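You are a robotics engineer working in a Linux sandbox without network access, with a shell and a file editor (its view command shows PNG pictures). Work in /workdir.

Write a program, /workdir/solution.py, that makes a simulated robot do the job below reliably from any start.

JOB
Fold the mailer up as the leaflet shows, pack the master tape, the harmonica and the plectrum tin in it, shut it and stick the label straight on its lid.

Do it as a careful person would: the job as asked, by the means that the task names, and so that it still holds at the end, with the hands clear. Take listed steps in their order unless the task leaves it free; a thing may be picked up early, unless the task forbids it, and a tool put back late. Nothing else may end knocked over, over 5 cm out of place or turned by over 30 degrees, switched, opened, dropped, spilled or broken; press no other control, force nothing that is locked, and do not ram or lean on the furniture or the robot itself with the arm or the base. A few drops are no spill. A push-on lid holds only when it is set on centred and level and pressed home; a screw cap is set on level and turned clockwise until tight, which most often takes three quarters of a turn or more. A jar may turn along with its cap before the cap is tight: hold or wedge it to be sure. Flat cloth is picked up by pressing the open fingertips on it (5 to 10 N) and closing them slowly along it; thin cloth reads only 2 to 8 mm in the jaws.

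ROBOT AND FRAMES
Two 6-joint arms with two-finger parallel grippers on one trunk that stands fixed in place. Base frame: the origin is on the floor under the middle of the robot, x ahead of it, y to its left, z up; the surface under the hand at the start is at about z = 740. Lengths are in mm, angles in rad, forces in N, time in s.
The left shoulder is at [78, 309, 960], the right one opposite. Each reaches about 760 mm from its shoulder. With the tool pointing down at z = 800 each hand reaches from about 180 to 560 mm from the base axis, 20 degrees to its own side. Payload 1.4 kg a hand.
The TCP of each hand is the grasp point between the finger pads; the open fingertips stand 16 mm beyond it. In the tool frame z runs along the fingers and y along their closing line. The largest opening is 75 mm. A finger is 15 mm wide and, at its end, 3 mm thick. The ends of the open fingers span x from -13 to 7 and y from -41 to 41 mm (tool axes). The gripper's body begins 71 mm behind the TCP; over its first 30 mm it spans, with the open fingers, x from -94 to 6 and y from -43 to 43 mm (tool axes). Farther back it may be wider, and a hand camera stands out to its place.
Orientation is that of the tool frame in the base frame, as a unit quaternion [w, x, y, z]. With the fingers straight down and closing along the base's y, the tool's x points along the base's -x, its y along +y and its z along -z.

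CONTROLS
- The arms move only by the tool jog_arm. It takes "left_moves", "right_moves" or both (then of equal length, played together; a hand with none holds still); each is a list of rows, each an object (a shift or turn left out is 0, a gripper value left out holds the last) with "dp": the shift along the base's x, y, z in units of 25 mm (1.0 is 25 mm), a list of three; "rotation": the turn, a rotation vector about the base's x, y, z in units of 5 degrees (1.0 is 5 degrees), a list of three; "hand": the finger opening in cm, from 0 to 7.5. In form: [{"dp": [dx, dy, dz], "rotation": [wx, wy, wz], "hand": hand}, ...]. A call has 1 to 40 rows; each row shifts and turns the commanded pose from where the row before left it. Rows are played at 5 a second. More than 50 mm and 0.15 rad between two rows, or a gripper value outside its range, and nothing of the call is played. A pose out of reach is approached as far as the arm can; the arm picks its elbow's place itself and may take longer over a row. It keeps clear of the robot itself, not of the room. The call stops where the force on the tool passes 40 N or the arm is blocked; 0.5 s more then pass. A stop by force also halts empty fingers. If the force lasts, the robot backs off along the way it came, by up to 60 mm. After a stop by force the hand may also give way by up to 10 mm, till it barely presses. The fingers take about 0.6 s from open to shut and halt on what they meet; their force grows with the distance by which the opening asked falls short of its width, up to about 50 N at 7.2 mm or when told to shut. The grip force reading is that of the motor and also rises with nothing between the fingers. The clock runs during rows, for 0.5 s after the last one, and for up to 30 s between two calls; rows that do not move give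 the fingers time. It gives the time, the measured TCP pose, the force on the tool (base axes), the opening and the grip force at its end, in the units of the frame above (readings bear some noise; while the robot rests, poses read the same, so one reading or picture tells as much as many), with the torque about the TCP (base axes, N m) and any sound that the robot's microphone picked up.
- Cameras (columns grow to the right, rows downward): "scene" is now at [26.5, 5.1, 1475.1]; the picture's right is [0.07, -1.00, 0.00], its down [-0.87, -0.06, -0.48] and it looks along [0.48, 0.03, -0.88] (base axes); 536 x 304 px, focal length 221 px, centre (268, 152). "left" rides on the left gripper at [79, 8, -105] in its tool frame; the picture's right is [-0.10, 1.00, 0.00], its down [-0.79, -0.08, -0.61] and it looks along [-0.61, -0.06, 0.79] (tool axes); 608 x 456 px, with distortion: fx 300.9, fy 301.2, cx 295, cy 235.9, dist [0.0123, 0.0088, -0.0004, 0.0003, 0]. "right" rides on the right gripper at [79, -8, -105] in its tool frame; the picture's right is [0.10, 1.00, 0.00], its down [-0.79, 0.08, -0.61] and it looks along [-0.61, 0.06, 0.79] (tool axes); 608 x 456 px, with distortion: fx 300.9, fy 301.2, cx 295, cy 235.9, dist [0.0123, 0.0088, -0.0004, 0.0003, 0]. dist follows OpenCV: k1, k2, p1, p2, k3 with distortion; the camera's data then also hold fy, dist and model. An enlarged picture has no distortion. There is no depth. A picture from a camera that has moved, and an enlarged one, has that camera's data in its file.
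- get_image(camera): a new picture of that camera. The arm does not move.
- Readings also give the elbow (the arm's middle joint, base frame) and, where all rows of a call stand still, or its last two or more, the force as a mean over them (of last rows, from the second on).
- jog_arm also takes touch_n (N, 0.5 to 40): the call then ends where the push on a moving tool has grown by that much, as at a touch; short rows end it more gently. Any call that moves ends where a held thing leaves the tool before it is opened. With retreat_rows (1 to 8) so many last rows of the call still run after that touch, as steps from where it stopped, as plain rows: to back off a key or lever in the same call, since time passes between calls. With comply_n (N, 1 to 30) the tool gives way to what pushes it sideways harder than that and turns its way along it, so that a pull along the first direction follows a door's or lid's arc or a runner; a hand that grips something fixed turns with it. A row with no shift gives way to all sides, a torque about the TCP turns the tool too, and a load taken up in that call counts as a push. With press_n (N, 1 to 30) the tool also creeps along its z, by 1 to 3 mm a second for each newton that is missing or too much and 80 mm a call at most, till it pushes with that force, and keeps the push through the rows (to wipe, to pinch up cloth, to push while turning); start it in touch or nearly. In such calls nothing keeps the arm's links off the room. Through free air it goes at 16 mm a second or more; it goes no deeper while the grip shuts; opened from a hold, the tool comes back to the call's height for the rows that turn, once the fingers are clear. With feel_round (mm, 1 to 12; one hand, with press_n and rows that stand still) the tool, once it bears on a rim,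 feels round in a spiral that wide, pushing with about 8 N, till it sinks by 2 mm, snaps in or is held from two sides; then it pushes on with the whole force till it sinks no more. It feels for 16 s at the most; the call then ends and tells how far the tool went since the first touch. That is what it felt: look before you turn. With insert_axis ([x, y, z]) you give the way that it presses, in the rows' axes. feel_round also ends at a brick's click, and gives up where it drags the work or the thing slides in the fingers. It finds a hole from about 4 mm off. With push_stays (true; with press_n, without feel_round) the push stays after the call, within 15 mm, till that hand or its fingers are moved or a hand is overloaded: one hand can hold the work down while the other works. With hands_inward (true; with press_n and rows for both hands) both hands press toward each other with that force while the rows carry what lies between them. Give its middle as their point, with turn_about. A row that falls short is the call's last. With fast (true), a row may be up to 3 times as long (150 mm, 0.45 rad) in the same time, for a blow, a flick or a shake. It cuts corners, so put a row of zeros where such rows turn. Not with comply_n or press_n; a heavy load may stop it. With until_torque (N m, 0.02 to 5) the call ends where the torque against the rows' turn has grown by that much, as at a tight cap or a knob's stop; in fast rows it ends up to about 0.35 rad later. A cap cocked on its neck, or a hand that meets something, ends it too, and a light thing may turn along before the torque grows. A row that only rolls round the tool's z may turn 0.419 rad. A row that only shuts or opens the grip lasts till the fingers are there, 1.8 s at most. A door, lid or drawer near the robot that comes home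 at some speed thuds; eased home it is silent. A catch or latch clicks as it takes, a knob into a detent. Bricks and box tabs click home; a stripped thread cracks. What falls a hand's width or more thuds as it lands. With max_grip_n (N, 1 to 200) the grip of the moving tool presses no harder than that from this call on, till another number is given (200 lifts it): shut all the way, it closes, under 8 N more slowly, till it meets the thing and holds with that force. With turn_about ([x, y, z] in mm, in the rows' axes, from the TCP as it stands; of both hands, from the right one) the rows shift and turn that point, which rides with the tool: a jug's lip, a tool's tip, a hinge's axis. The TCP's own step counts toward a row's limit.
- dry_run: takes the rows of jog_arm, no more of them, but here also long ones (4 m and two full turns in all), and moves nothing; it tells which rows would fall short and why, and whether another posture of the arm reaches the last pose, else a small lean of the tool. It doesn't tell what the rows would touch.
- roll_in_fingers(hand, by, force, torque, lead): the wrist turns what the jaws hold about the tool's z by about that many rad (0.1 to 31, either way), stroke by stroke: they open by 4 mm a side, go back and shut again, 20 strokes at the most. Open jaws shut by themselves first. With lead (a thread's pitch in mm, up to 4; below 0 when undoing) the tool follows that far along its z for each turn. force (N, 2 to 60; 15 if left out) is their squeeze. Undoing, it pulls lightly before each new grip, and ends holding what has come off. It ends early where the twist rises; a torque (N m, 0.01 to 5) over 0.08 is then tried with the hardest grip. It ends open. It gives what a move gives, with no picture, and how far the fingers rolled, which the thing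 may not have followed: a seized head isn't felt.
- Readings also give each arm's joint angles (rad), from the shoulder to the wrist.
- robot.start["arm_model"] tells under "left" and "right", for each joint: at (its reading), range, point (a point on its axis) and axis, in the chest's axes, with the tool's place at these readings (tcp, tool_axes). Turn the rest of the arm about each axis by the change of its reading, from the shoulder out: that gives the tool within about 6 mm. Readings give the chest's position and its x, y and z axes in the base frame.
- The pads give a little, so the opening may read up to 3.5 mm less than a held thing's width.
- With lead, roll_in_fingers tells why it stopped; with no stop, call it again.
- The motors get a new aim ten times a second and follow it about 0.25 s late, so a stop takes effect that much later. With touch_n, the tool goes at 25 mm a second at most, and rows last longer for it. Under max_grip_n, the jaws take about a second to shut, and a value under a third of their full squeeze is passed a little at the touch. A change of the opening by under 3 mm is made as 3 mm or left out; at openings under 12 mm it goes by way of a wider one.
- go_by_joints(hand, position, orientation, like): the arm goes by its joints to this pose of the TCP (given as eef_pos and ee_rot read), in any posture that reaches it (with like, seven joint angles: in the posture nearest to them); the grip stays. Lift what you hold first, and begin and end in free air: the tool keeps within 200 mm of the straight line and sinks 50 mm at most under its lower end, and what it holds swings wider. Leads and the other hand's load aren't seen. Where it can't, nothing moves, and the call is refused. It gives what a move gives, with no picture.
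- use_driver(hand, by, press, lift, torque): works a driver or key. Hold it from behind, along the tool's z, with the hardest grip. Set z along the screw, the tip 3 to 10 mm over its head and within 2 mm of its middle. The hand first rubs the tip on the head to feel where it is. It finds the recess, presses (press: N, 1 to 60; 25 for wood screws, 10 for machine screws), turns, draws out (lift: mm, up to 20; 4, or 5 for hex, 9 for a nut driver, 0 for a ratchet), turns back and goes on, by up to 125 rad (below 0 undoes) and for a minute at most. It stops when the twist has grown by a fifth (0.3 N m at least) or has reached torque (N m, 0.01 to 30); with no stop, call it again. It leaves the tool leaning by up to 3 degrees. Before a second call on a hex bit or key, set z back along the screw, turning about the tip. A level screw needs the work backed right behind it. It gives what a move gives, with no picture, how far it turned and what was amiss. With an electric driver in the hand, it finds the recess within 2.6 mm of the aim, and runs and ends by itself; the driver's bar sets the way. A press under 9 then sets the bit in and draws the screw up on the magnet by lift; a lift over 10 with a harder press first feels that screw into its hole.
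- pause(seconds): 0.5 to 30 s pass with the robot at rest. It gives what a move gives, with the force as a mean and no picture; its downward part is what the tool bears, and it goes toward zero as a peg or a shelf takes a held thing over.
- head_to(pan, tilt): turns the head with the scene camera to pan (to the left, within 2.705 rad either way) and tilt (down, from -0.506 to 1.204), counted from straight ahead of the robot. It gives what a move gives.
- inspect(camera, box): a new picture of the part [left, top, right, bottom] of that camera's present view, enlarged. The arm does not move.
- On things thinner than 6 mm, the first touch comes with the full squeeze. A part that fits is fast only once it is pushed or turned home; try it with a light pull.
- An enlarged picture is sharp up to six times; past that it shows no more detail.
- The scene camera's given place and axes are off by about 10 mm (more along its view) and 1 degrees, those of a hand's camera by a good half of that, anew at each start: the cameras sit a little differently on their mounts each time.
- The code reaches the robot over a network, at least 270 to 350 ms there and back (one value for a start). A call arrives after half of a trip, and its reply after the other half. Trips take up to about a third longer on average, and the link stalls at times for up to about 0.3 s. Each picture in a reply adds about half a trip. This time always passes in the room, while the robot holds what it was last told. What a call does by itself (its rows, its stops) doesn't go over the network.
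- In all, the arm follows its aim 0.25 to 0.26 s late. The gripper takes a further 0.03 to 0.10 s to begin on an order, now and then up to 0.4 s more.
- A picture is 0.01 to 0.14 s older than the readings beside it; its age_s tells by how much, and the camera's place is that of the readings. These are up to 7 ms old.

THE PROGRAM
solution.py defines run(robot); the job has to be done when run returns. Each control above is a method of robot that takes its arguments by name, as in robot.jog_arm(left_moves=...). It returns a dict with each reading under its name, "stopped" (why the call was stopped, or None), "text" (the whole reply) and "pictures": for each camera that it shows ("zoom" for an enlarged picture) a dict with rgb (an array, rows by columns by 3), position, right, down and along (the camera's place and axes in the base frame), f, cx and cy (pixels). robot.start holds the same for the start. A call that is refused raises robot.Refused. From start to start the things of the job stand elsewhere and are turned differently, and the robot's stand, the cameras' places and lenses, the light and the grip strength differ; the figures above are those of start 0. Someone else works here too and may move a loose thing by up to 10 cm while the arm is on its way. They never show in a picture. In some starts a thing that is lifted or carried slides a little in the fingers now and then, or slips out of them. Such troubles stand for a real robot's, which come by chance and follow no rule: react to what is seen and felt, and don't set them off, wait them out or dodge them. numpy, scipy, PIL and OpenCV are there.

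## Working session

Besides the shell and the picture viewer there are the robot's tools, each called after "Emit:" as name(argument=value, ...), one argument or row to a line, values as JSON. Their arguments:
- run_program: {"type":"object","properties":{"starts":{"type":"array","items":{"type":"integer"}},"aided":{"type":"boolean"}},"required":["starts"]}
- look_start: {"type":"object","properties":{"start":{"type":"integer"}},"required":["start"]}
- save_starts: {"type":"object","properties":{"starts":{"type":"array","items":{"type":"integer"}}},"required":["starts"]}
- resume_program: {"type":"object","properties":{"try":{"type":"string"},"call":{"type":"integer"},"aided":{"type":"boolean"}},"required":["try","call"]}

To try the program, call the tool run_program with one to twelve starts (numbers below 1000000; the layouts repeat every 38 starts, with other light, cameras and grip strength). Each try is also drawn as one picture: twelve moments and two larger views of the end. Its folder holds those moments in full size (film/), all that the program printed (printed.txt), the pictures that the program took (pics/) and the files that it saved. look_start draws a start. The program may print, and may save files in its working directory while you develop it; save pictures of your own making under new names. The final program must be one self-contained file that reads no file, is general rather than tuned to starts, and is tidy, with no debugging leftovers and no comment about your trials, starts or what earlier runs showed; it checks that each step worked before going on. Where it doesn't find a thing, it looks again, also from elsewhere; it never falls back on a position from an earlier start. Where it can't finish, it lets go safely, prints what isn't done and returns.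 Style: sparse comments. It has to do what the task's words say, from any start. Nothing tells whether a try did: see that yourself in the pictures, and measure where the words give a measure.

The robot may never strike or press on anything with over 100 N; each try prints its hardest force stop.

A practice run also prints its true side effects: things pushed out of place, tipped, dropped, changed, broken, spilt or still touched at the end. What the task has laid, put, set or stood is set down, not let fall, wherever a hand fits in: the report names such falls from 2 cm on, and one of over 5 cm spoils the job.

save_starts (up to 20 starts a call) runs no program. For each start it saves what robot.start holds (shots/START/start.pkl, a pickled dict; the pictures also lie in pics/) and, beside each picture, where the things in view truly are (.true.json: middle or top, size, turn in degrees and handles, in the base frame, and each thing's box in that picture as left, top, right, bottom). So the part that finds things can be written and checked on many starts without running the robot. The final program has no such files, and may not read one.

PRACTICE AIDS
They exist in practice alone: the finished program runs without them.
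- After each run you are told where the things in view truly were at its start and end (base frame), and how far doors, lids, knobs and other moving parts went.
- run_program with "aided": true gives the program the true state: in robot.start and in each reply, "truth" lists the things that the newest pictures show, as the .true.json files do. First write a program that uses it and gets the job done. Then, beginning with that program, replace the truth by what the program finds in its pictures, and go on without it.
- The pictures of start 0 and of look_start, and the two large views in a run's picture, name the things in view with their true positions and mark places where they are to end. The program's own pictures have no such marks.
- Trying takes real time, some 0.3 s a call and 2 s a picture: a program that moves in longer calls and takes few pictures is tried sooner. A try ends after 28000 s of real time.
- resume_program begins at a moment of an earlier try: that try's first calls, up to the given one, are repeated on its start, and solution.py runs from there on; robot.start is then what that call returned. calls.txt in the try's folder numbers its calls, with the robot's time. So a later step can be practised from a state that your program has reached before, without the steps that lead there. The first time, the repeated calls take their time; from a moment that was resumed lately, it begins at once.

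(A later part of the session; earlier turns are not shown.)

```bash
cd /workdir && cat rig.py geo.py job.py devrun.py solution.py
```

```text
import re
from arm import *
from scipy.optimize import least_squares
from scipy.spatial import cKDTree

DOWN = np.array([0, 0, -1.])
UP = -DOWN
BODY = np.array([155, 850.])
BULK = np.array([(84, 0, -119, 28), (-41, 0, -54, 80.)])
LEVER = np.array([450, 450, 380, 250, 200, 100.])


class Failed(Exception):
    pass


def log(*a):
    pass


def body_room(T):
    """How far a hand is from where the robot would stop it for its own body."""
    return ((apply(T, BULK[:, :3])[:, ::2] - BODY).max(1) - BULK[:, 3]).min()


class Rig:
    """Motion and pictures, in a frame in which the table top is level at z = TABLE."""

    def __init__(self, robot):
        self.robot, self.reply = robot, robot.start
        self.left, self.right = self.arms = [Arm(h, robot.start) for h in HANDS]
        self.head = View(robot.start['pictures']['scene'])
        self.head_fix, self.woods, self.things, self.empty = np.eye(4), {}, {}, {}
        self.clicks, self.tray_home = 0, None

    def call(self, name, **arguments):
        try:
            reply = getattr(self.robot, name)(**arguments)
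        except self.robot.Refused as refusal:
            raise Failed(refusal)
        self.clicks += str(reply.get('heard')).count('click')
        return reply

    def move(self, goals, speed=30, spin=7, grip=None, push=None, rest=0, **options):
        """Lead the arms through lists of true poses, openings and fingertip forces; speed and spin are mm and degrees a row."""
        grip, push = grip or {}, push or {}
        goals = {a: [g] if isinstance(g, np.ndarray) else list(g) for a, g in goals.items()}
        for a in (*grip, *push):
            goals.setdefault(a, [a.aim])
        forces = {a: np.reshape(push.get(a, a.push), (-1, 3)).astype(float) for a in goals}
        paths, pushes, marks = {a: [] for a in goals}, {a: [] for a in goals}, [0]
        for i in range(max(map(len, goals.values()))):
            legs = {a: (g[min(i, len(g) - 1)], forces[a][min(i, len(forces[a]) - 1)]) for a, g in goals.items()}
            n = int(np.ceil(max(max(*np.array(gap(a.aim, T)) / (speed, spin), np.linalg.norm(F - a.push) / 4, .5)
                                for a, (T, F) in legs.items()) - 1e-6))
            for a, (T, F) in legs.items():
                paths[a] += [between(a.aim, T, (k + 1) / n) for k in range(n)]
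                pushes[a] += [a.push + (F - a.push) * (k + 1) / n for k in range(n)]
                a.aim, a.push = T, F
            marks.append(marks[-1] + n)
        openings = {a: np.interp(range(marks[-1] + 1), marks, [a.grip, *g]) if np.ndim(g) else [g] for a, g in grip.items()}
        for a in grip:
            a.grip = openings[a][-1]
        return self.play({a: a.rows(paths[a], pushes[a]) for a in goals}, openings, max(rest, any(map(np.ndim, grip.values()))), **options)

    def play(self, plans, openings, rest=0, **options):
        """Send commanded poses and openings to the robot. After a harmless halt the rest is sent anew."""
        count, shortfall = max(map(len, plans.values())), 0
        steps = [{a: (p[min(i, count - 1)], openings[a][i] if i < len(openings.get(a, ())) else None) for a, p in plans.items()}
                 for i in range(count + rest)]
        while steps:
            rows, marks = {a: [] for a in steps[0]}, []
            for i, step in enumerate(steps):
                n = int(max(max(np.array(gap(a.command, T)) / (49, 8.5)) for a, (T, _) in step.items())) + 1
                if len(marks) + n > 40:
                    break
                for a in rows:
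                    T, width = step.get(a, (a.command, None))
                    row = {'dp': ((T[:3, 3] - a.command[:3, 3]) / 25 / n).round(5).tolist(),
                           'rotation': (np.degrees(rotvec(T[:3, :3] @ a.command[:3, :3].T)) / 5 / n).round(5).tolist()}
                    rows[a] += [row if width is None else dict(row, hand=float(np.clip(width, 0, 75)) / 10)] * n
                    a.command = T
                marks += [(i, [a.command for a in self.arms])] * n
            self.reply = self.call('jog_arm', **{a.hand + '_moves': r for a, r in rows.items()}, **options)
            stopped = self.reply['stopped']
            short = re.findall(r'(left|right) hand out of reach.*row (\d+):.*short by ([\d.]+) mm', self.reply['text'])
            shortfall += sum(float(mm) + 3 for *_, mm in short)
            ends = [int(row) for row in re.findall(r'in row (\d+)', stopped or '') + [row for _, row, _ in short]]
            last, commands = marks[min([len(marks), *ends]) - 1]
            fault = shortfall > 25 or stopped and ('held thing left' not in stopped or any(len(a.load) for a in self.arms))
            for a, T in zip(self.arms, commands):
                a.command = read_pose(self.reply, a.hand) if stopped else T
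                a.lost |= bool(stopped or short)
                a.read(self.reply)
            if fault:
                for a in self.arms:
                    a.aim, a.way, a.push = a.at, np.zeros(6), np.zeros(3)
                raise Failed(stopped or 'a hand could not get to its aim')
            steps = steps[last + (not stopped):]
            if stopped:
                steps[0] = {**{a: (T, None) for a, T in zip(self.arms, commands)}, **steps[0]}

    def resync(self, a):
        """In free air: give the arm an absolute aim, so that its commanded pose is known again."""
        T = read_pose(self.reply, a.hand)
        x, y, z, w = Rot.from_matrix(T[:3, :3]).as_quat()
        self.reply = self.call('go_by_joints', hand=a.hand, position=T[:3, 3].tolist(), orientation=[w, x, y, z],
                               like=list(self.reply[a.hand + '_joint angles']))
        a.command, a.lost = T, False
        a.read(self.reply)

    def swing(self, goals, **options):
        """Go straight in joint space."""
        paths = {}
        for a, T in goals.items():
            q0, q1 = ik(a.hand, a.aim)[0], ik(a.hand, T)[0]
            paths[a] = [chain(a.hand, q0 + (q1 - q0) * t)[2] for t in np.linspace(0, 1, 5)[1:]]
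        return self.move(paths, **{'speed': 45, 'spin': 8, **options})

    def travel(self, a, goal, obstacles, opening=None, **options):
        """Go through free air, round the obstacles and the other arm."""
        if a.lost:
            self.resync(a)
        other = self.arms[a is self.left]
        tree = cKDTree(np.vstack([obstacles, arm_points(other.hand, ik(other.hand, other.aim)[0], other.opening)]))
        width = max(a.opening, opening or 0)
        stops = [ik(a.hand, T)[0] for T in (a.aim, goal)]

        def room(q):
            T = chain(a.hand, q)[2]
            p = np.vstack([arm_points(a.hand, q, width), apply(T, a.load)])
            return min(tree.query(p, distance_upper_bound=40)[0].min(), p[:, 2].min() - TABLE, (p[:, ::2] - BODY).max(1).min(), body_room(T) + 12)

        def span(p, q):
            return np.linalg.norm((p - q) * LEVER)
        ends = [(q, room(q)) for q in stops]

        def roomy(q, wanted):
            return room(q) > min(wanted, *(r - 4 + span(q, end) / 8 for end, r in ends))

        @lru_cache(None)
        def clear(i, j, wanted):
            way = np.linspace(stops[i], stops[j], int(span(stops[i], stops[j]) / 20) + 2)[1:-1]
            return all(roomy(q, wanted) for q in np.roll(way, len(way) // 2, 0))
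        dice = np.random.default_rng(0)
        for wanted in (35, 35, 35, 24, 24, 14, 14, 6):
            routes = sorted(((0, i, j, 1) for i in range(len(stops)) for j in range(len(stops))),
                            key=lambda r: sum(span(stops[i], stops[j]) for i, j in zip(r, r[1:])))
            route = next((r for r in routes if all(clear(*sorted(r[k:k + 2]), wanted) for k in (0, 2, 1))), None)
            if route:
                break
            for _ in range(50):
                q = stops[0] + (stops[1] - stops[0]) * np.clip(dice.uniform(-.3, 1.3), 0, 1) + dice.normal(size=6) * dice.uniform(20, 130) / LEVER.clip(250)
                if min((q - Q_LOW).min(), (Q_HIGH - q).min(), q[2] - .4) > .09 and roomy(q, wanted + 3):
                    stops.append(q)
        else:
            raise Failed('the %s arm found no free way' % a.hand)
        way = [q for i, j in zip(route, route[1:]) if i != j for q in np.linspace(stops[i], stops[j], int(span(stops[i], stops[j]) / 80) + 2)[1:]]
        log('travel', a.hand, route, wanted, len(stops), round(sum(span(stops[i], stops[j]) for i, j in zip(route, route[1:]))), [round(min(r, 99)) for _, r in ends])
        return self.move({a: [chain(a.hand, q)[2] for q in way]}, grip=None if opening is None else {a: opening}, **{'speed': 42, 'spin': 8, **options})

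    def grip(self, a, opening, rest=3, **options):
        a.grip = opening
        self.play({a: [a.command]}, {a: [opening]}, rest, **options)

    def lead(self, a, steps, most=4., stray=22, **options):
        """Go through (pose, expected force) steps, and learn from each miss what force the work really takes."""
        extra = np.zeros(3)
        for T, push in steps:
            for _ in range(3):
                self.move({a: T}, push={a: push + extra}, rest=1, **options)
                miss = apply(T, TIP) - apply(a.at, TIP)
                log('lead', miss, extra, self.angles())
                if np.linalg.norm(miss) > stray:
                    raise Failed('the %s hand was held off its way' % a.hand)
                extra = extra + .6 * np.linalg.solve(a.compliance(a.q) + np.eye(3), miss)
                extra *= most / max(np.linalg.norm(extra), most)
                if np.linalg.norm(miss) < 6:
                    break

    def look(self, camera, box=None):
        if box is None:
            reply = self.call('get_image', camera=camera)
        else:
            reply = self.call('inspect', camera=camera, box=[float(b) for b in box])
        view = View(next(iter(reply['pictures'].values())))
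        if camera == 'scene':
            view.T = view.T @ self.head_fix
        else:
            a = self.arms[HANDS.index(camera)]
            view.T = a.at @ a.lens()
        hidden = np.zeros(view.size[::-1], np.uint8)
        parts = [block((100, 168), (-350, 350), (TABLE, 855))] * (camera == 'scene')
        for a in self.arms:
            hand = [apply(a.at, p) for p in hand_parts(a.opening)]
            parts += hand[:-3] if a.hand == camera else hand + a.links()
        for p in parts:
            if apply(inv(view.T), p)[:, 2].min() > 5:
                cv2.fillConvexPoly(hidden, cv2.convexHull(view.project(p).clip(-5e3, 5e3).astype(np.int32)), 1)
        view.hidden = cv2.dilate(hidden, np.ones((9, 9), np.uint8))
        if camera not in self.woods:
            self.woods[camera] = view.wood_tint(grid((360, -450), (760, 450), 8, TABLE))
        view.wood = self.woods[camera]
        return view

    def turn_head(self, pan, tilt):
        self.call('head_to', pan=pan, tilt=tilt)
        self.head = self.look('scene')
        return self.head

    def zoom(self, points, margin=10):
        """An enlarged picture from the head that holds these points."""
        uv = self.head.project(np.array(points))
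        lo, hi = uv.min(0) - margin, uv.max(0) + margin
        return self.look('scene', [*np.maximum(lo, 0), *np.minimum(hi, self.head.size)])


def grid(lo, hi, step, z):
    X, Y = np.meshgrid(np.arange(lo[0], hi[0], step), np.arange(lo[1], hi[1], step))
    return np.stack([X, Y, np.full(X.shape, z)], -1)


def level(x, y, yaw, z=TABLE):
    return pose((x, y, z), rz(np.radians(yaw)))


def yaw_of(T):
    return np.degrees(np.arctan2(T[1, 0], T[0, 0]))


def wrap(angle, period=360):
    return (angle + period / 2) % period - period / 2


def park_pose(a):
    return pose((250, 420 * a.side, 1000), tool_axes(DOWN, (-1, 0, 0)))
from rig import *

EDGE = np.array([-7, 2.8, 13.])


def flap_axes(lean, twist, spin, way):
    """Fingers down and closing across a crease; then spun, twisted along the crease and leaned outward (degrees)."""
    lean, twist, spin = np.radians([lean, twist * way, spin * way])
    return ry(lean) @ rx(twist) @ rz(spin) @ tool_axes(DOWN, (0, -way, 0))


def placed(frame, point, R, tip=TIP):
    R = frame[:3, :3] @ R
    return pose(apply(frame, point) - R @ tip, R)


def crease(box, x, y, outward):
    return box @ level(x, y, outward, 1.5)


def polar(angle, r, y=0., behind=0.):
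    return ry(-np.radians(angle)) @ (r, y, -behind)
from label import *
from contextlib import suppress
from functools import partial

HEAD_POSES = ((0, 1.), (.4, .9), (-.4, .9))


def find(rig, m, thing, z, near=None):
    """Look for a thing outside the mailer: near a place, over the whole table with the head turned this way and that, then from the hands."""
    for eye in (None,) * (near is not None) + HEAD_POSES + tuple(rig.arms):
        if eye in rig.arms:
            go(rig, m, eye, viewing_pose((430, 260 * eye.side, TABLE), 330, hand_axes(eye, -10, -20)), 0, rest=1)
            view = masked(rig.look(eye.hand), m)
            near, reach = search(view, thing, z, (430, 260 * eye.side), 300)[0][:3, 3], 30
        else:
            near, reach = (search(masked(rig.turn_head(*eye), m), thing, z, MIDDLE, 550)[0][:3, 3], 30) if eye else (near, 140)
            size = reach + max(thing.size) / 2
            view = masked(rig.zoom((*near[:2], z) + block((-size, size), (-size, size), (0,)), 4), m)
        if eye in HEAD_POSES[1:]:
            rig.turn_head(*HEAD_POSES[0])
        T, found = spot(view, thing, z, near, reach)
        log('find', [rig.truth.get(thing.name, {}).get(k) for k in ('centre', 'yaw')])
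        if found:
            return T
    raise Failed('the %s was not found' % thing.name)


def find_blank(rig, m):
    for head in HEAD_POSES:
        m.T = level(*MIDDLE, 0)
        if seek(rig.turn_head(*head), m, 350, 180) > .4 and calibrate_head(rig, m):
            return rig.turn_head(*HEAD_POSES[0])
    raise Failed('the mailer was not found')


def look_round(rig, m):
    rig.swing({a: park_pose(a) for a in rig.arms}, grip={a: 75 for a in rig.arms}, rest=2)
    survey(rig, find_blank(rig, m))
    log('table', rig.table[1] + MIDDLE, rig.table[2] + MIDDLE, 'leaflet', rig.things['leaflet'][:, 0].min(initial=9e3))
    note_tray(rig, find(rig, m, TRAY, TABLE + 8))
    note_label(rig, find(rig, m, LABEL, TABLE + 75))
    for a in rig.arms:
        sight_fingers(rig, a)
        for _ in range(3):
            if calibrate_arm(rig, m, a) & (locate(rig, m, hands=()) < 6):
                break
        else:
            raise Failed('the %s hand could not see the blank well enough' % a.hand)


def find_tray(rig, m):
    go(rig, m, rig.right, park_pose(rig.right), 75, rest=1)
    note_tray(rig, find(rig, m, TRAY, TABLE + 8, rig.tray[:3, 3]))


def roomy_place(rig, m, options, *steps):
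    """Where the mailer should stand for these steps; if it is cramped there or on the way, the tray is first pulled aside."""
    goal, room = place_for(rig, m, options, *steps)
    tray = cKDTree(rig.things['tray'])
    passing = min(tray.query(Mailer(T, m.angles).cloud())[0].min() for T in slide_path(rig, m, goal))
    log('passing', passing)
    if min(room, passing + 4) > 14 or rig.tray_home is not None:
        return goal, room
    if rig.right.contact is RAIL:
        leave_wall(rig, m, rig.right)
    find_tray(rig, m)
    plan, room = plan_tray(rig, m, tray_shifts(rig, range(-90, 61, 30), range(-130, -69, 20), (0, -130)))
    log('aside', (plan[1] - rig.tray)[:2, 3], room)
    pull_tray(rig, m, *plan)
    find_tray(rig, m)
    return place_for(rig, m, options, *steps)


def bring(rig, m, mover, options, *steps):
    """Move the mailer until there is room round it for these steps."""
    goal, best = roomy_place(rig, m, options, *steps)
    for _ in range(12):
        shift, turn = gap(m.T, goal)
        if shift < 50 and turn < 9 and (shift < 8 and turn < 3 or place_for(rig, m, [(0, m.T)], *steps)[1] > min(best, 22) - 5):
            return
        mover(rig, m, goal)
    raise Failed('the mailer could not be slid into place')


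def check_folds(rig, m, *names):
    """Stand back and see whether these panels stay folded."""
    stand_by(rig, m)
    free = {'back': 8 * ('front' in names), 'lid': 8, **dict.fromkeys(names, 15)}
    locate(rig, m, {n: s for n, s in free.items() if s}, rivals=[{n: 0} for n in names])
    if min(m.angles[n] for n in names) < 45:
        raise Failed('a panel did not stay folded')


def back_wall(rig, m):
    if m.angles.get('back', 0) < 10:
        bring(rig, m, slide_blank, places(408, 71, 179), fold_back_wall)
    fold_back_wall(rig, m)
    check_folds(rig, m, 'back')


def front_wall(rig, m):
    bring(rig, m, slide_by_floor, places(408, 31, 179), fold_front_wall)
    fold_front_wall(rig, m)
    check_folds(rig, m, 'front')


def right_work(rig, m):
    L, R = rig.arms
    hold_front(rig, m, L, 16)
    fold_ears(rig, m, R)
    if side_angles(m, R)[0] < 20:
        straighten_back(rig, m, R)
    make_side_wall(rig, m, R)
    release(rig, L, 36, 55)
    stand_by(rig, m, L)


def right_wall(rig, m):
    def turn_round(rig, m, goal):
        go(rig, m, rig.left, park_pose(rig.left))
        carry(rig, m, slide_path(rig, m, goal))
        stand_by(rig, m)
        locate(rig, m, dict(back=8, lid=5, front=5), (12, 12, 6))
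    if 'right' not in m.latched:
        bring(rig, m, turn_round, places(430, -3, -91), right_work)
        right_work(rig, m)


def left_work(rig, m):
    L = rig.left
    fold_ears(rig, m, L)
    make_side_wall(rig, m, L)
    leave_wall(rig, m, L)


def left_wall(rig, m):
    L, R = rig.arms
    if 'left' not in m.latched:
        shift_by_wall(rig, m, R, roomy_place(rig, m, places(420, -75, -92), left_work)[0])
        locate(rig, m, hands=())
        left_work(rig, m)
        stand_by(rig, m, L)
    m.angles.update(front=88, back=88)
    things = np.vstack([obstacles(rig), tray_solid(rig.tray if rig.tray_home is None else rig.tray_home)])
    shift_by_wall(rig, m, R, place_for(rig, m, places(433, -93, -92), fold_right_flaps, fold_left_wing, shut_mailer, things=things)[0])
    leave_wall(rig, m, R)
    stand_by(rig, m, R)
    locate(rig, m, dict(lid=8))


def pack_thing(thing, rig, m):
    find_tray(rig, m)
    shows = shows_inside(rig, m, thing)
    if shows < rig.empty.setdefault(thing.name, shows) + .2:
        pick(rig, m, thing, find(rig, m, thing, LYING, rig.tray[:3, 3]))
        put_in(rig, m, thing)
        go(rig, m, rig.right, park_pose(rig.right), 75, rest=1)
        locate(rig, m, hands=('left',))
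        if shows_inside(rig, m, thing) < shows + .08:
            raise Failed('the %s does not show in the mailer' % thing.name)
    m.contents.append(thing)


def return_tray(rig, m):
    for _ in range(3):
        if rig.tray_home is None:
            return
        find_tray(rig, m)
        home = rig.tray_home @ level(0, 0, 180 * (rig.tray_home[:3, 0] @ rig.tray[:3, 0] < 0), 0)
        if np.all(np.array(gap(home, rig.tray)) < (20, 10)):
            return stand_by(rig, m)
        pull_tray(rig, m, *plan_tray(rig, m, [(0, home)])[0])
    raise Failed('the tray is not back in its place')


def fold_right_flaps(rig, m):
    L, R = rig.arms
    pinch_lid(rig, m)
    if m.angles.get('tuck', 0) < 45:
        fold_tuck(rig, m)
    if m.angles.get('wingR', 0) < 45:
        fold_wing(rig, m, R, 0)
    release(rig, L, 45, 95)


def fold_left_wing(rig, m):
    L, R = rig.arms
    hold_front(rig, m, R, 6)
    fold_wing(rig, m, L, 13)
    release(rig, R, 36, 55)


def right_flaps(rig, m):
    stand_by(rig, m)
    locate(rig, m, dict(lid=8))
    fold_right_flaps(rig, m)
    check_folds(rig, m, 'tuck', 'wingR')


def left_flap(rig, m):
    fold_left_wing(rig, m)
    check_folds(rig, m, 'wingL')


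def shut_mailer(rig, m):
    R = rig.right
    hold_wall_top(rig, m, R)
    shut_lid(rig, m)
    let_go(rig, R, raised(R.aim, 50))


def shut(rig, m):
    shut_mailer(rig, m)
    stand_by(rig, m)
    locate(rig, m, dict(lid=8), rivals=[dict(lid=72, tuck=103), dict(tuck=62), dict(lid=50, tuck=62), dict(lid=15, tuck=62)])
    if min(m.angles['lid'], m.angles['tuck']) < 80:
        raise Failed('the lid did not stay shut')


def stick_label(rig, m):
    L, R = rig.arms
    if label_on_lid(rig, m) is None:
        go(rig, m, L, park_pose(L), rest=1)
        note_label(rig, find(rig, m, LABEL, TABLE + 75, rig.label[:3, 3]))
        grasp, up, down = plan_label(rig, m)
        take_label(rig, m, grasp, up)
        locate(rig, m, hands=('right',))
        lay_label(rig, m, grasp, down)
    press_label(rig, m)
    stand_by(rig, m)
    locate(rig, m)
    T = label_on_lid(rig, m)
    if T is None or abs(wrap(yaw_of(T), 180)) > 5:
        raise Failed('the label is not straight on the lid')


STEPS = {'look round': look_round, 'fold the back wall up': back_wall, 'fold the front wall up': front_wall,
         'make the right wall': right_wall, 'make the left wall': left_wall,
         **{'pack the ' + thing.name: partial(pack_thing, thing) for thing in (TAPE, HARMONICA, TIN)}, 'put the tray back': return_tray,
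         'fold the tuck flap and the right wing': right_flaps, 'fold the left wing': left_flap, 'shut the lid': shut,
         'stick the label on': stick_label}


def get_clear(rig, m):
    """Put back what a hand carries, let go of the mailer and draw the hands away."""
    arms = sorted(rig.arms, key=lambda a: -a.at[2, 3])
    for a in arms:
        with suppress(Failed):
            if len(a.load) and (a is rig.left or a.opening > 10):
                go(rig, m, a, raised(a.source, 45))
                rig.move({a: a.source}, speed=8, rest=1)
        opening = min(a.opening + (60 if a.contact is RAIL else 25), 75) if len(a.load) or a.opening > .8 else 0
        a.load, a.contact = a.load[:0], TIP
        with suppress(Failed):
            rig.move({a: a.at}, push={a: 0 * UP}, grip={a: opening}, rest=3, max_grip_n=200)
    for a in arms:
        with suppress(Failed):
            if cKDTree(np.vstack([m.cloud(), obstacles(rig)])).query(apply(a.at, hand_points(round(a.opening))))[0].min() < 30:
                rig.move({a: raised(backed(a.aim, 55), 25)}, speed=12)
        with suppress(Failed):
            stand_by(rig, m, a)


def attempt(rig, m, step):
    for again in range(5):
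        try:
            if again and step is not look_round:
                locate(rig, m, {name: 10 for doubt in m.doubts for name in doubt}, (15, 15, 6), rivals=m.doubts)
                m.doubts = []
            step(rig, m)
            return True
        except Failed as trouble:
            print('Trouble:', trouble)
            log('FAILED', trouble, [f'{x.name}:{x.lineno}' for x in __import__('traceback').extract_tb(trouble.__traceback__)[1:]], rig.angles())
            get_clear(rig, m)
    return False


def run(robot):
    rig, m, left = Rig(robot), Mailer(level(*MIDDLE, 0)), list(STEPS)
    while left and attempt(rig, m, STEPS[left[0]]):
        left.pop(0)
    if 'put the tray back' in left[1:] and attempt(rig, m, return_tray):
        left.remove('put the tray back')
    print('Not done: ' + ', '.join(left) if left else 'The mailer is folded, packed, shut and labelled.')
import sys, traceback
from dev2 import *
import see, room, plan, cal, task, lid, pack, label, job
from job import *
for mod in (see, room, plan, cal, task, lid, pack, label, job): mod.log=log
TAGS='look back front right left tape harmonica tin tray flaps wing shut label'.split()
def main(robot, resume=None, until=None, steps=None, tries=None):
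    if resume:
        g,e=DevRig.restore(robot,*resume); m=e['m']; first=TAGS.index(resume[1])+1
    else:
        g=DevRig(robot); m=Mailer(level(*MIDDLE,0)); first=0
    todo=[(f.__name__,f) for f in steps] if steps else list(zip(TAGS,job.STEPS.values()))[first:TAGS.index(until)+1 if until else None]
    try:
        for tag,f in todo:
            log('==',tag)
            if not attempt(g,m,f): log('GAVE UP'); break
            g.checkpoint(tag,m=m)
    except Exception: log('CRASH',traceback.format_exc())
    finally: g.dump()
def which(robot, cands):
    """pick the (run, tag, ...) whose checkpoint matches robot.start"""
    def miss(c):
        d,_=pickle.load(open(rundir(c[0])+f'/cp_{c[1]}.pkl','rb'))
        return sum(np.abs(np.subtract(d['reply'][k],robot.start[k])).sum() for k in ('time','left_eef_pos','right_eef_pos'))
    return min(cands,key=miss)
import sys; sys.path.insert(0,'/workdir')
from devrun import *
def run(robot):
    main(robot)
```

```bash
cd /workdir && cat see.py room.py plan.py
```

```text
from geo import *
from collections import namedtuple

Thing = namedtuple('Thing', 'name size inside ring')
GROUND = dict(other=1, purple=0, wood=0, dark=.3, brown=.3, maroon=.3)
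TAPE = Thing('master tape', (80, 58, 16), dict(red=1, maroon=.8, white=.4, grey=.4, brown=.3), dict(GROUND, maroon=.7))
TIN = Thing('plectrum tin', (60, 46, 16), dict(green=1, yellow=1, teal=.7, white=.1, grey=.1), GROUND)
HARMONICA = Thing('harmonica', (100, 27, 18), dict(white=1, grey=1, yellow=.8, brown=.8, dark=.3), dict(GROUND, dark=.7))
LABEL = Thing('label', (64, 90, 0), dict(white=1, grey=-.2), dict(white=1, teal=.3))
TRAY = Thing('tray', (138, 298, 8), dict(purple=1, red=.5, green=.5, white=.2, grey=.2, yellow=.3, brown=.2), dict(purple=1, maroon=1))


def corners(thing):
    x, y, z = np.array(thing.size) / 2
    return block((-x, x), (-y, y), (-z, z))


def search(view, thing, z, near, reach):
    """The best place for a level thing whose middle is at height z, and how well it matches there."""
    step, half = min(thing.size[:2]) / 16, np.array(thing.size[:2]) / 2
    n = int(np.linalg.norm(half) / step) + 8
    points = grid(np.subtract(near[:2], reach + n * step), np.add(near[:2], reach + n * step), step, z + thing.size[2] / 2)
    uv = view.project(points)
    inside, ring = ((view.sample(view.weighed(**w), uv) * view.inside(uv)).astype('f4') for w in (dict(thing.inside, other=-.5), thing.ring))
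    cells = grid((-n, -n), (n + 1, n + 1), 1, 0) * step
    best = (-9,)
    for yaw in range(0, 180, 6):
        out = (np.abs(cells @ rz(np.radians(yaw)))[..., :2] - half).max(-1) / step
        a, b = ((mask / mask.sum()).astype('f4') for mask in (out < 0, (out > 3) & (out < 6)))
        _, value, _, (i, j) = cv2.minMaxLoc(cv2.matchTemplate(inside, a, cv2.TM_CCORR) - cv2.matchTemplate(ring, b, cv2.TM_CCORR))
        best = max(best, (value, *points[j + n, i + n, :2], yaw))
    return level(*best[1:], z), best[0]


def fit_block(view, thing, state, sigma, reaches=(12, 8, 5, 3, 3)):
    """Fit the outline of a block to its colours; returns its pose and the share of the outline that agrees."""
    image = np.sign(view.weighed(**dict(thing.inside, other=-1)))
    sigma, box = np.array(sigma, float), corners(thing)
    x = np.zeros(len(sigma))
    for reach in reaches:
        T = state(x * sigma)
        scale = view.f[0] / apply(inv(view.T), T[:3, 3])[2]
        hull = box[cv2.convexHull(view.project(apply(T, box)).astype('f4'), returnPoints=False)[:, 0]]
        pairs = [(p + (q - p) * t, unit(q - p)) for p, q in zip(hull, np.roll(hull, -1, 0)) if np.any(p != q)
                 for t in np.linspace(.12, .88, int(np.linalg.norm(q - p) / 4))]
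        points, ways = np.array(pairs).transpose(1, 0, 2)
        uv = view.project(apply(T, points))
        d = view.project(apply(T, points + ways)) - uv
        n = d[:, ::-1] * (1, -1) / np.linalg.norm(d, axis=1, keepdims=True)
        line = uv[:, None] + np.linspace(-reach, reach, 21)[:, None] * scale * n[:, None]
        profile = view.sample(image, line) * view.inside(line)
        ok = (profile != 0).mean(1) > .9
        if ok.sum() < 8:
            return T, 0
        seen = uv + profile.mean(1, keepdims=True) * reach * scale * n

        def errors(y):
            return np.sum((view.project(apply(state(y * sigma), points)) - seen) * n, 1)[ok] / scale
        x = least_squares(lambda y: np.r_[errors(y), y], x, loss='soft_l1', f_scale=reach / 4).x
    return state(x * sigma), np.sum(np.abs(errors(x)) < 2) / max(ok.sum(), .6 * len(ok))


def spot(view, thing, z, near, reach):
    """Where the thing is, and whether its colours and its outline agree well enough with the picture."""
    T, match = search(view, thing, z, near, reach)
    T, share = fit_block(view, thing, lambda x: T @ level(*x, 0), (15, 15, 15))
    log('spot', thing.name, T[:3, 3], yaw_of(T), match, share)
    return T, match + share / 2 > .65
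from see import *

MIDDLE = np.array([450., 0])


class Mailer:
    def __init__(self, T, angles=()):
        self.T, self.angles, self.contents, self.latched, self.doubts = T, dict(angles), [], [], []
        self.clicks = 0

    def outlines(self):
        return [apply(self.T @ P, [(x, y, 0) for x, y in PANELS[n][3]]) for n, P in panel_poses(self.angles).items()]

    def points(self):
        return np.vstack(self.outlines())

    def cloud(self):
        return np.vstack([apply(self.T @ P, CLOUDS[n]) for n, P in panel_poses(self.angles).items()])

    def distance(self, T):
        return np.linalg.norm(self.points() - Mailer(T, self.angles).points(), axis=1).max()


def teal_score(view):
    return (2 * view.teal.astype('f4') - 1) * (view.hidden == 0)


def seek(view, m, reach, turn):
    """Coarse search for the mailer in its present shape; returns the share of it that shows teal."""
    step, n, eye = 5, 90, view.T[:3, 3]
    points = grid(m.T[:2, 3] - reach - n * step, m.T[:2, 3] + reach + n * step, step, TABLE)
    uv = view.project(points)
    score = (view.sample(teal_score(view), uv) * view.inside(uv)).astype('f4')
    best = (-np.inf,)
    for yaw in yaw_of(m.T) + np.arange(-turn, turn + 1, 4):
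        shape = np.zeros((2 * n + 1, 2 * n + 1), np.uint8)
        for p in Mailer(level(*m.T[:2, 3], yaw), m.angles).outlines():
            shadow = eye + (p - eye) * (TABLE - eye[2]) / (p[:, 2:] - eye[2]) - m.T[:3, 3]
            cv2.fillPoly(shape, [np.round((shadow[:, :2] / step + n) * 8).astype(np.int32)], 1, shift=3)
        _, value, _, (i, j) = cv2.minMaxLoc(cv2.matchTemplate(score, shape.astype('f4'), cv2.TM_CCORR))
        best = max(best, (value, value / shape.sum(), *points[j + n, i + n, :2], yaw))
    m.T = level(*best[2:])
    return best[1]


def find_table(view):
    """The frame of the table top and its extents."""
    tint = np.abs(view.tint - view.wood)
    wood = (tint[..., 0] < .14) & (tint[..., 1] < .035) & (tint[..., 2] < .45)
    score = np.where(wood, 1, view.weighed(-.7, teal=0, white=0, purple=0)).astype('f4')
    cells, best = grid((-450, -1100), (800, 1100), 10, 0), (-1e9,)
    for yaw in range(-20, 21, 2):
        uv = view.project(apply(level(*MIDDLE, yaw), cells))
        S = view.sample(score, uv) * view.inside(uv) - .01
        sums = (S[70:150].sum(0).cumsum(), 45), (S[:, 35:85].sum(1).cumsum(), 110)
        (x0, x1), (y0, y1) = [(c[:k].argmin() + 1, k + c[k:].argmax()) for c, k in sums]
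        best = max(best, (S[y0:y1, x0:x1].sum(), yaw, *cells[y0, x0, :2], *cells[y1, x1, :2]))
    return level(*MIDDLE, best[1]), np.array(best[2:4]), np.array(best[4:])


def find_leaflet(view):
    points = grid((300, -600), (1000, 600), 10, TABLE)
    uv = view.project(points)
    white = (view.sample(view.weighed(white=1), uv) > .5) & view.inside(uv)
    _, parts, stats, _ = cv2.connectedComponentsWithStats(cv2.morphologyEx(white.astype(np.uint8), cv2.MORPH_OPEN, np.ones((2, 2))))
    leaflet = np.isin(parts, 1 + np.flatnonzero(stats[1:, cv2.CC_STAT_AREA] > 200))
    front = points[leaflet & (leaflet.cumsum(1) < 3)]
    return np.vstack([front + (z / 6, 0, z) for z in range(0, 400, 15)])


def survey(rig, view):
    frame, lo, hi = rig.table = find_table(view)
    sides = [((hi[0], hi[0] + 1), (lo[1], hi[1]))] + [((lo[0], hi[0]), (y, y + 1)) for y in (lo[1] - 30, hi[1])]
    rig.things['walls'] = apply(frame, np.vstack([filled(block(x, y, (0, 600)), 30) for x, y in sides]))
    rig.things['leaflet'] = find_leaflet(view)


def on_table(rig, points):
    """How far the points lie inside the table's edge."""
    frame, lo, hi = rig.table
    p = apply(inv(frame), points)[..., :2]
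    return np.minimum(p - lo, hi - p).min(-1)


def masked(view, m):
    view.hidden |= silhouette(view, m.T, m.angles)
    return view


def solid(T, x, y, height):
    return apply(level(*T[:2, 3], yaw_of(T)), filled(block(x, y, (0, height)), 10))


def tray_solid(T):
    return solid(T, (-70, 70), (-150, 150), 22)


def note_tray(rig, T):
    rig.tray, rig.things['tray'] = T, tray_solid(T)


def note_label(rig, T):
    rig.label = T if T[0, 1] > 0 else T @ level(0, 0, 180, 0)
    rig.things['feeder'] = np.vstack([solid(rig.label, (-60, 60), (-20, 98), 75), apply(rig.label, filled(corners(LABEL), 10))])


def obstacles(rig, *without):
    return np.vstack([np.zeros((0, 3))] + [p for name, p in rig.things.items() if name not in without])
from room import *
from copy import copy
from itertools import product

ROOM = 25
PRESS_SPOTS = np.array([(x, y, 2) for x, y in both_sides([(190, 0), (135, 0), (85, -85), (85, 85), (80, 185), (30, 255), (35, -85), (35, 160), (50, 0)])])


def hand_axes(a, out=0, near=0, spin=0):
    """Fingers down, camera toward the robot; then spun, leaned toward the robot and leaned to the arm's own side."""
    out, near, spin = np.radians([out * a.side, near, spin * a.side])
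    return rx(-out) @ ry(-near) @ rz(-spin) @ tool_axes(DOWN, (-1, 0, 0))


def tip_pose(point, R, tip=TIP):
    return pose(np.array(point, float) - R @ tip, R)


def raised(T, by):
    return pose(UP * by) @ T


def backed(T, by):
    return T @ pose((0, 0, -by))


def go(rig, m, a, T, opening=None, **options):
    rig.travel(a, T, np.vstack([m.cloud(), obstacles(rig)]), opening, **options)


def stand_by(rig, m, *arms):
    for a in arms or rig.arms:
        go(rig, m, a, tip_pose((290, 260 * a.side, TABLE + 200), hand_axes(a, 46, 22, 60)), rest=1)


def room_at(tree, a, T, opening=0, push=0 * UP, margin=0):
    """The least room in mm that a hand has: to things, to the robot's body and, at 3 mm a degree, to the joints' limits."""
    q, play = a.joints_for(T)
    u, hand = q + a.yielding(q, push), arm_points(a.hand, ik(a.hand, T)[0], opening, 2)
    return min(3 * np.degrees(min(play, (u - Q_LOW).min(), (Q_HIGH - u).min())),
               body_room(chain(a.hand, u)[2]) + 5, tree.query(hand, distance_upper_bound=ROOM + margin)[0].min() - margin)


class Cramped(Exception):
    pass


class Phantom(Arm):
    at = property(lambda self: self.aim)


class Rehearsal:
    """Stands in for the rig: moves nothing, and keeps the least room that a piece of work leaves."""

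    def __init__(self, rig, m, tree, needed):
        vars(self).update(vars(rig), things=dict(rig.things), m=m, tree=tree, needed=needed, room=ROOM, heard=0)
        self.left, self.right = self.arms = [copy(a) for a in rig.arms]
        for a in self.arms:
            a.__class__ = Phantom

    @property
    def clicks(self):
        self.heard += 2
        return self.heard

    def angles(self): return ''
    def zoom(self, *a, **k): pass
    look = show = watch = zoom

    def note(self, room):
        self.room = min(self.room, room)
        if self.room <= self.needed:
            raise Cramped

    def move(self, goals, grip=None, push=None, **_):
        for a, opening in (grip or {}).items():
            self.grip(a, np.max(opening))
        for a, poses in goals.items():
            poses, pushes = np.reshape(poses, (-1, 4, 4)), np.reshape((push or {}).get(a, a.push), (-1, 3))
            for i, T in enumerate(poses):
                a.aim, a.push = T, pushes[min(i, len(pushes) - 1)]
                self.note(room_at(self.tree, a, T, a.opening, a.push))

    def travel(self, a, goal, _, opening=None, **__):
        self.move({a: goal}, {a: a.opening if opening is None else opening}, {a: 0 * UP})

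    def lead(self, a, steps, **_):
        self.move({a: [T for T, _ in steps]}, push={a: [F for _, F in steps]})

    def grip(self, a, opening, *_, **__):
        a.opening = max(opening, 5)


def choose(rig, m, work, options, things=None):
    """Rehearse the work for (cost, arguments) options; returns the arguments that leave most room for their cost, and that room."""
    tree, best = cKDTree(obstacles(rig) if things is None else things), (-np.inf, None, None)
    for cost, arguments in sorted(options, key=lambda o: o[0]):
        if ROOM - cost <= best[0]:
            break
        trial = Rehearsal(rig, Mailer(m.T, m.angles), tree, best[0] + cost)
        try:
            work(trial, trial.m, *arguments)
            best = (trial.room - cost, arguments, trial.room)
        except Cramped:
            pass
    return best[1:]


def places(x, y, yaw):
    return [(np.linalg.norm((dx, dy / 2, 4 * turn)) / 8, level(x + dx, y + dy, yaw + turn))
            for dx, dy, turn in product(range(-45, 46, 15), range(-160, 161, 20), (-10, -5, 0, 5, 10))]


def place_for(rig, m, options, *steps, things=None):
    """Where the mailer should stand for these steps, and the room that it leaves there."""
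    def work(rig, m, T):
        m.T = T
        rig.note(on_table(rig, T[:3, 3]) - 40)
        rig.note(rig.tree.query(m.cloud()[::2], distance_upper_bound=ROOM)[0].min() + 5)
        for step in steps:
            step(rig, m)
    (T,), room = choose(rig, m, work, [(cost, (T,)) for cost, T in options], things)
    log('place', len(options), T[:2, 3], yaw_of(T), 'room', room)
    return T, room


def slide_path(rig, m, goal):
    """Poses that lead the mailer to the goal, turning it about its middle, clear of the things round it."""
    shape = apply(inv(m.T), m.cloud())[::3]
    middle, tree = shape.mean(0) * (1, 1, 0), cKDTree(obstacles(rig, 'walls'))
    ends, paths = [apply(T, middle)[:2] for T in (m.T, goal)], []
    least = wrap(yaw_of(goal) - yaw_of(m.T))
    for turn in (least, least - 360 * np.sign(least))[:1 + (abs(least) > 100)]:
        yaws = yaw_of(m.T) + np.linspace(0, turn, int(max(abs(turn) / 9, gap(goal, m.T)[0] / 30)) + 3)

        def poses(x):
            return [level(*p, yaw) @ pose(-middle) for p, yaw in zip([*x.reshape(-1, 2), ends[1]], yaws[1:])]

        def costs(x):
            near = [np.maximum(25 - tree.query(apply(T, shape), distance_upper_bound=25)[0], 0) for T in poses(x)]
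            return np.r_[np.diff([ends[0], *x.reshape(-1, 2), ends[1]], axis=0).ravel(), np.linalg.norm(near, 4, axis=1)]
        result = least_squares(costs, np.linspace(*ends, len(yaws))[1:-1].ravel(), diff_step=3e-3, max_nfev=8)
        paths.append((result.cost + 20 * abs(turn), poses(result.x)))
    return min(paths, key=lambda p: p[0])[1]


def pressing(a, p):
    """The shut fingers lean so that the edge of one pad lies on the card."""
    x, y = p[0] - 60, p[1] * a.side - 300
    heading = np.clip(np.degrees(np.arctan2(y, x)) - np.interp(np.hypot(x, y), (200, 500), (90, 0)), -90, 15)
    return tip_pose(p, rot(UP, (heading + 90) * a.side) @ hand_axes(a, 42))


def press_spots(rig, m, path):
    """How far along the path two fingertips can lead the flat blank in one go, and their poses on the way."""
    tree = cKDTree(obstacles(rig))
    tracks = np.array([apply(T, PRESS_SPOTS) for T in (m.T, *path[:6])])

    pushes = np.stack([drag_forces(track) for track in tracks.swapaxes(0, 1)], 1)

    def room(a, p, push):
        T = pressing(a, p)
        strain = np.linalg.norm(a.compliance(ik(a.hand, T)[0], 0 * TIP) @ (11 * DOWN))
        return min(room_at(tree, a, T, 0, push), room_at(tree, a, T, 0, 11 * DOWN), on_table(rig, p) - 10, 15 - (strain - STRAIN) / 4)
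    fits = [np.minimum.accumulate([[room(a, *spot) for spot in zip(*stage)] for stage in zip(tracks, pushes)]) for a in rig.arms]
    apart = np.minimum.accumulate(tracks[:, :, None, 1] - tracks[:, None, :, 1])
    worth = np.minimum(np.minimum(fits[0][:, :, None], fits[1][:, None]), 15) * 20 + np.linalg.norm(PRESS_SPOTS[:, None] - PRESS_SPOTS, axis=2)
    worth = (worth + apart.clip(None, 250) / 3 + 40 * np.arange(len(worth))[:, None, None])[1:]
    for n, i, j in zip(*np.unravel_index(np.argsort(-worth, None), worth.shape)):
        if apart[n + 1, i, j] > 40 and all(hand_gap(rig, *map(pressing, rig.arms, track[[i, j]])) > 45 for track in tracks[:n + 2]):
            log('spots', n + 1, len(path), PRESS_SPOTS[i], PRESS_SPOTS[j], fits[0][n + 1, i], fits[1][n + 1, j], apart[n + 1, i, j])
            return path[n], {a: [pressing(a, p) for p in tracks[:n + 2, k]] for a, k in zip(rig.arms, (i, j))}
    raise Failed('the hands found no room on the blank')


def hand_gap(rig, *poses):
    left, right = (arm_points(a.hand, ik(a.hand, T)[0], 0) for a, T in zip(rig.arms, poses))
    return cKDTree(left).query(right, distance_upper_bound=60)[0].min()


def drag_forces(track):
    return np.array([11 * (DOWN + .5 * unit(d + 1e-6)) for d in np.gradient(track, axis=0)])


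def drag(rig, poses):
    """Press the fingertips on the card and slide it over the table."""
    rig.move({a: raised(p[0], 14) for a, p in poses.items()}, speed=20)
    rig.move({a: [p[0]] * 2 for a, p in poses.items()}, push={a: [DOWN * 0, DOWN * 11] for a in poses}, speed=6, rest=1)
    rig.move(poses, push={a: drag_forces([apply(T, TIP) for T in p]) for a, p in poses.items()}, speed=11, rest=2)
    rig.move({a: [raised(p[-1], z) for z in (0, 6, 70)] for a, p in poses.items()}, push={a: [DOWN * 2, DOWN * 0] for a in poses}, speed=20)
```

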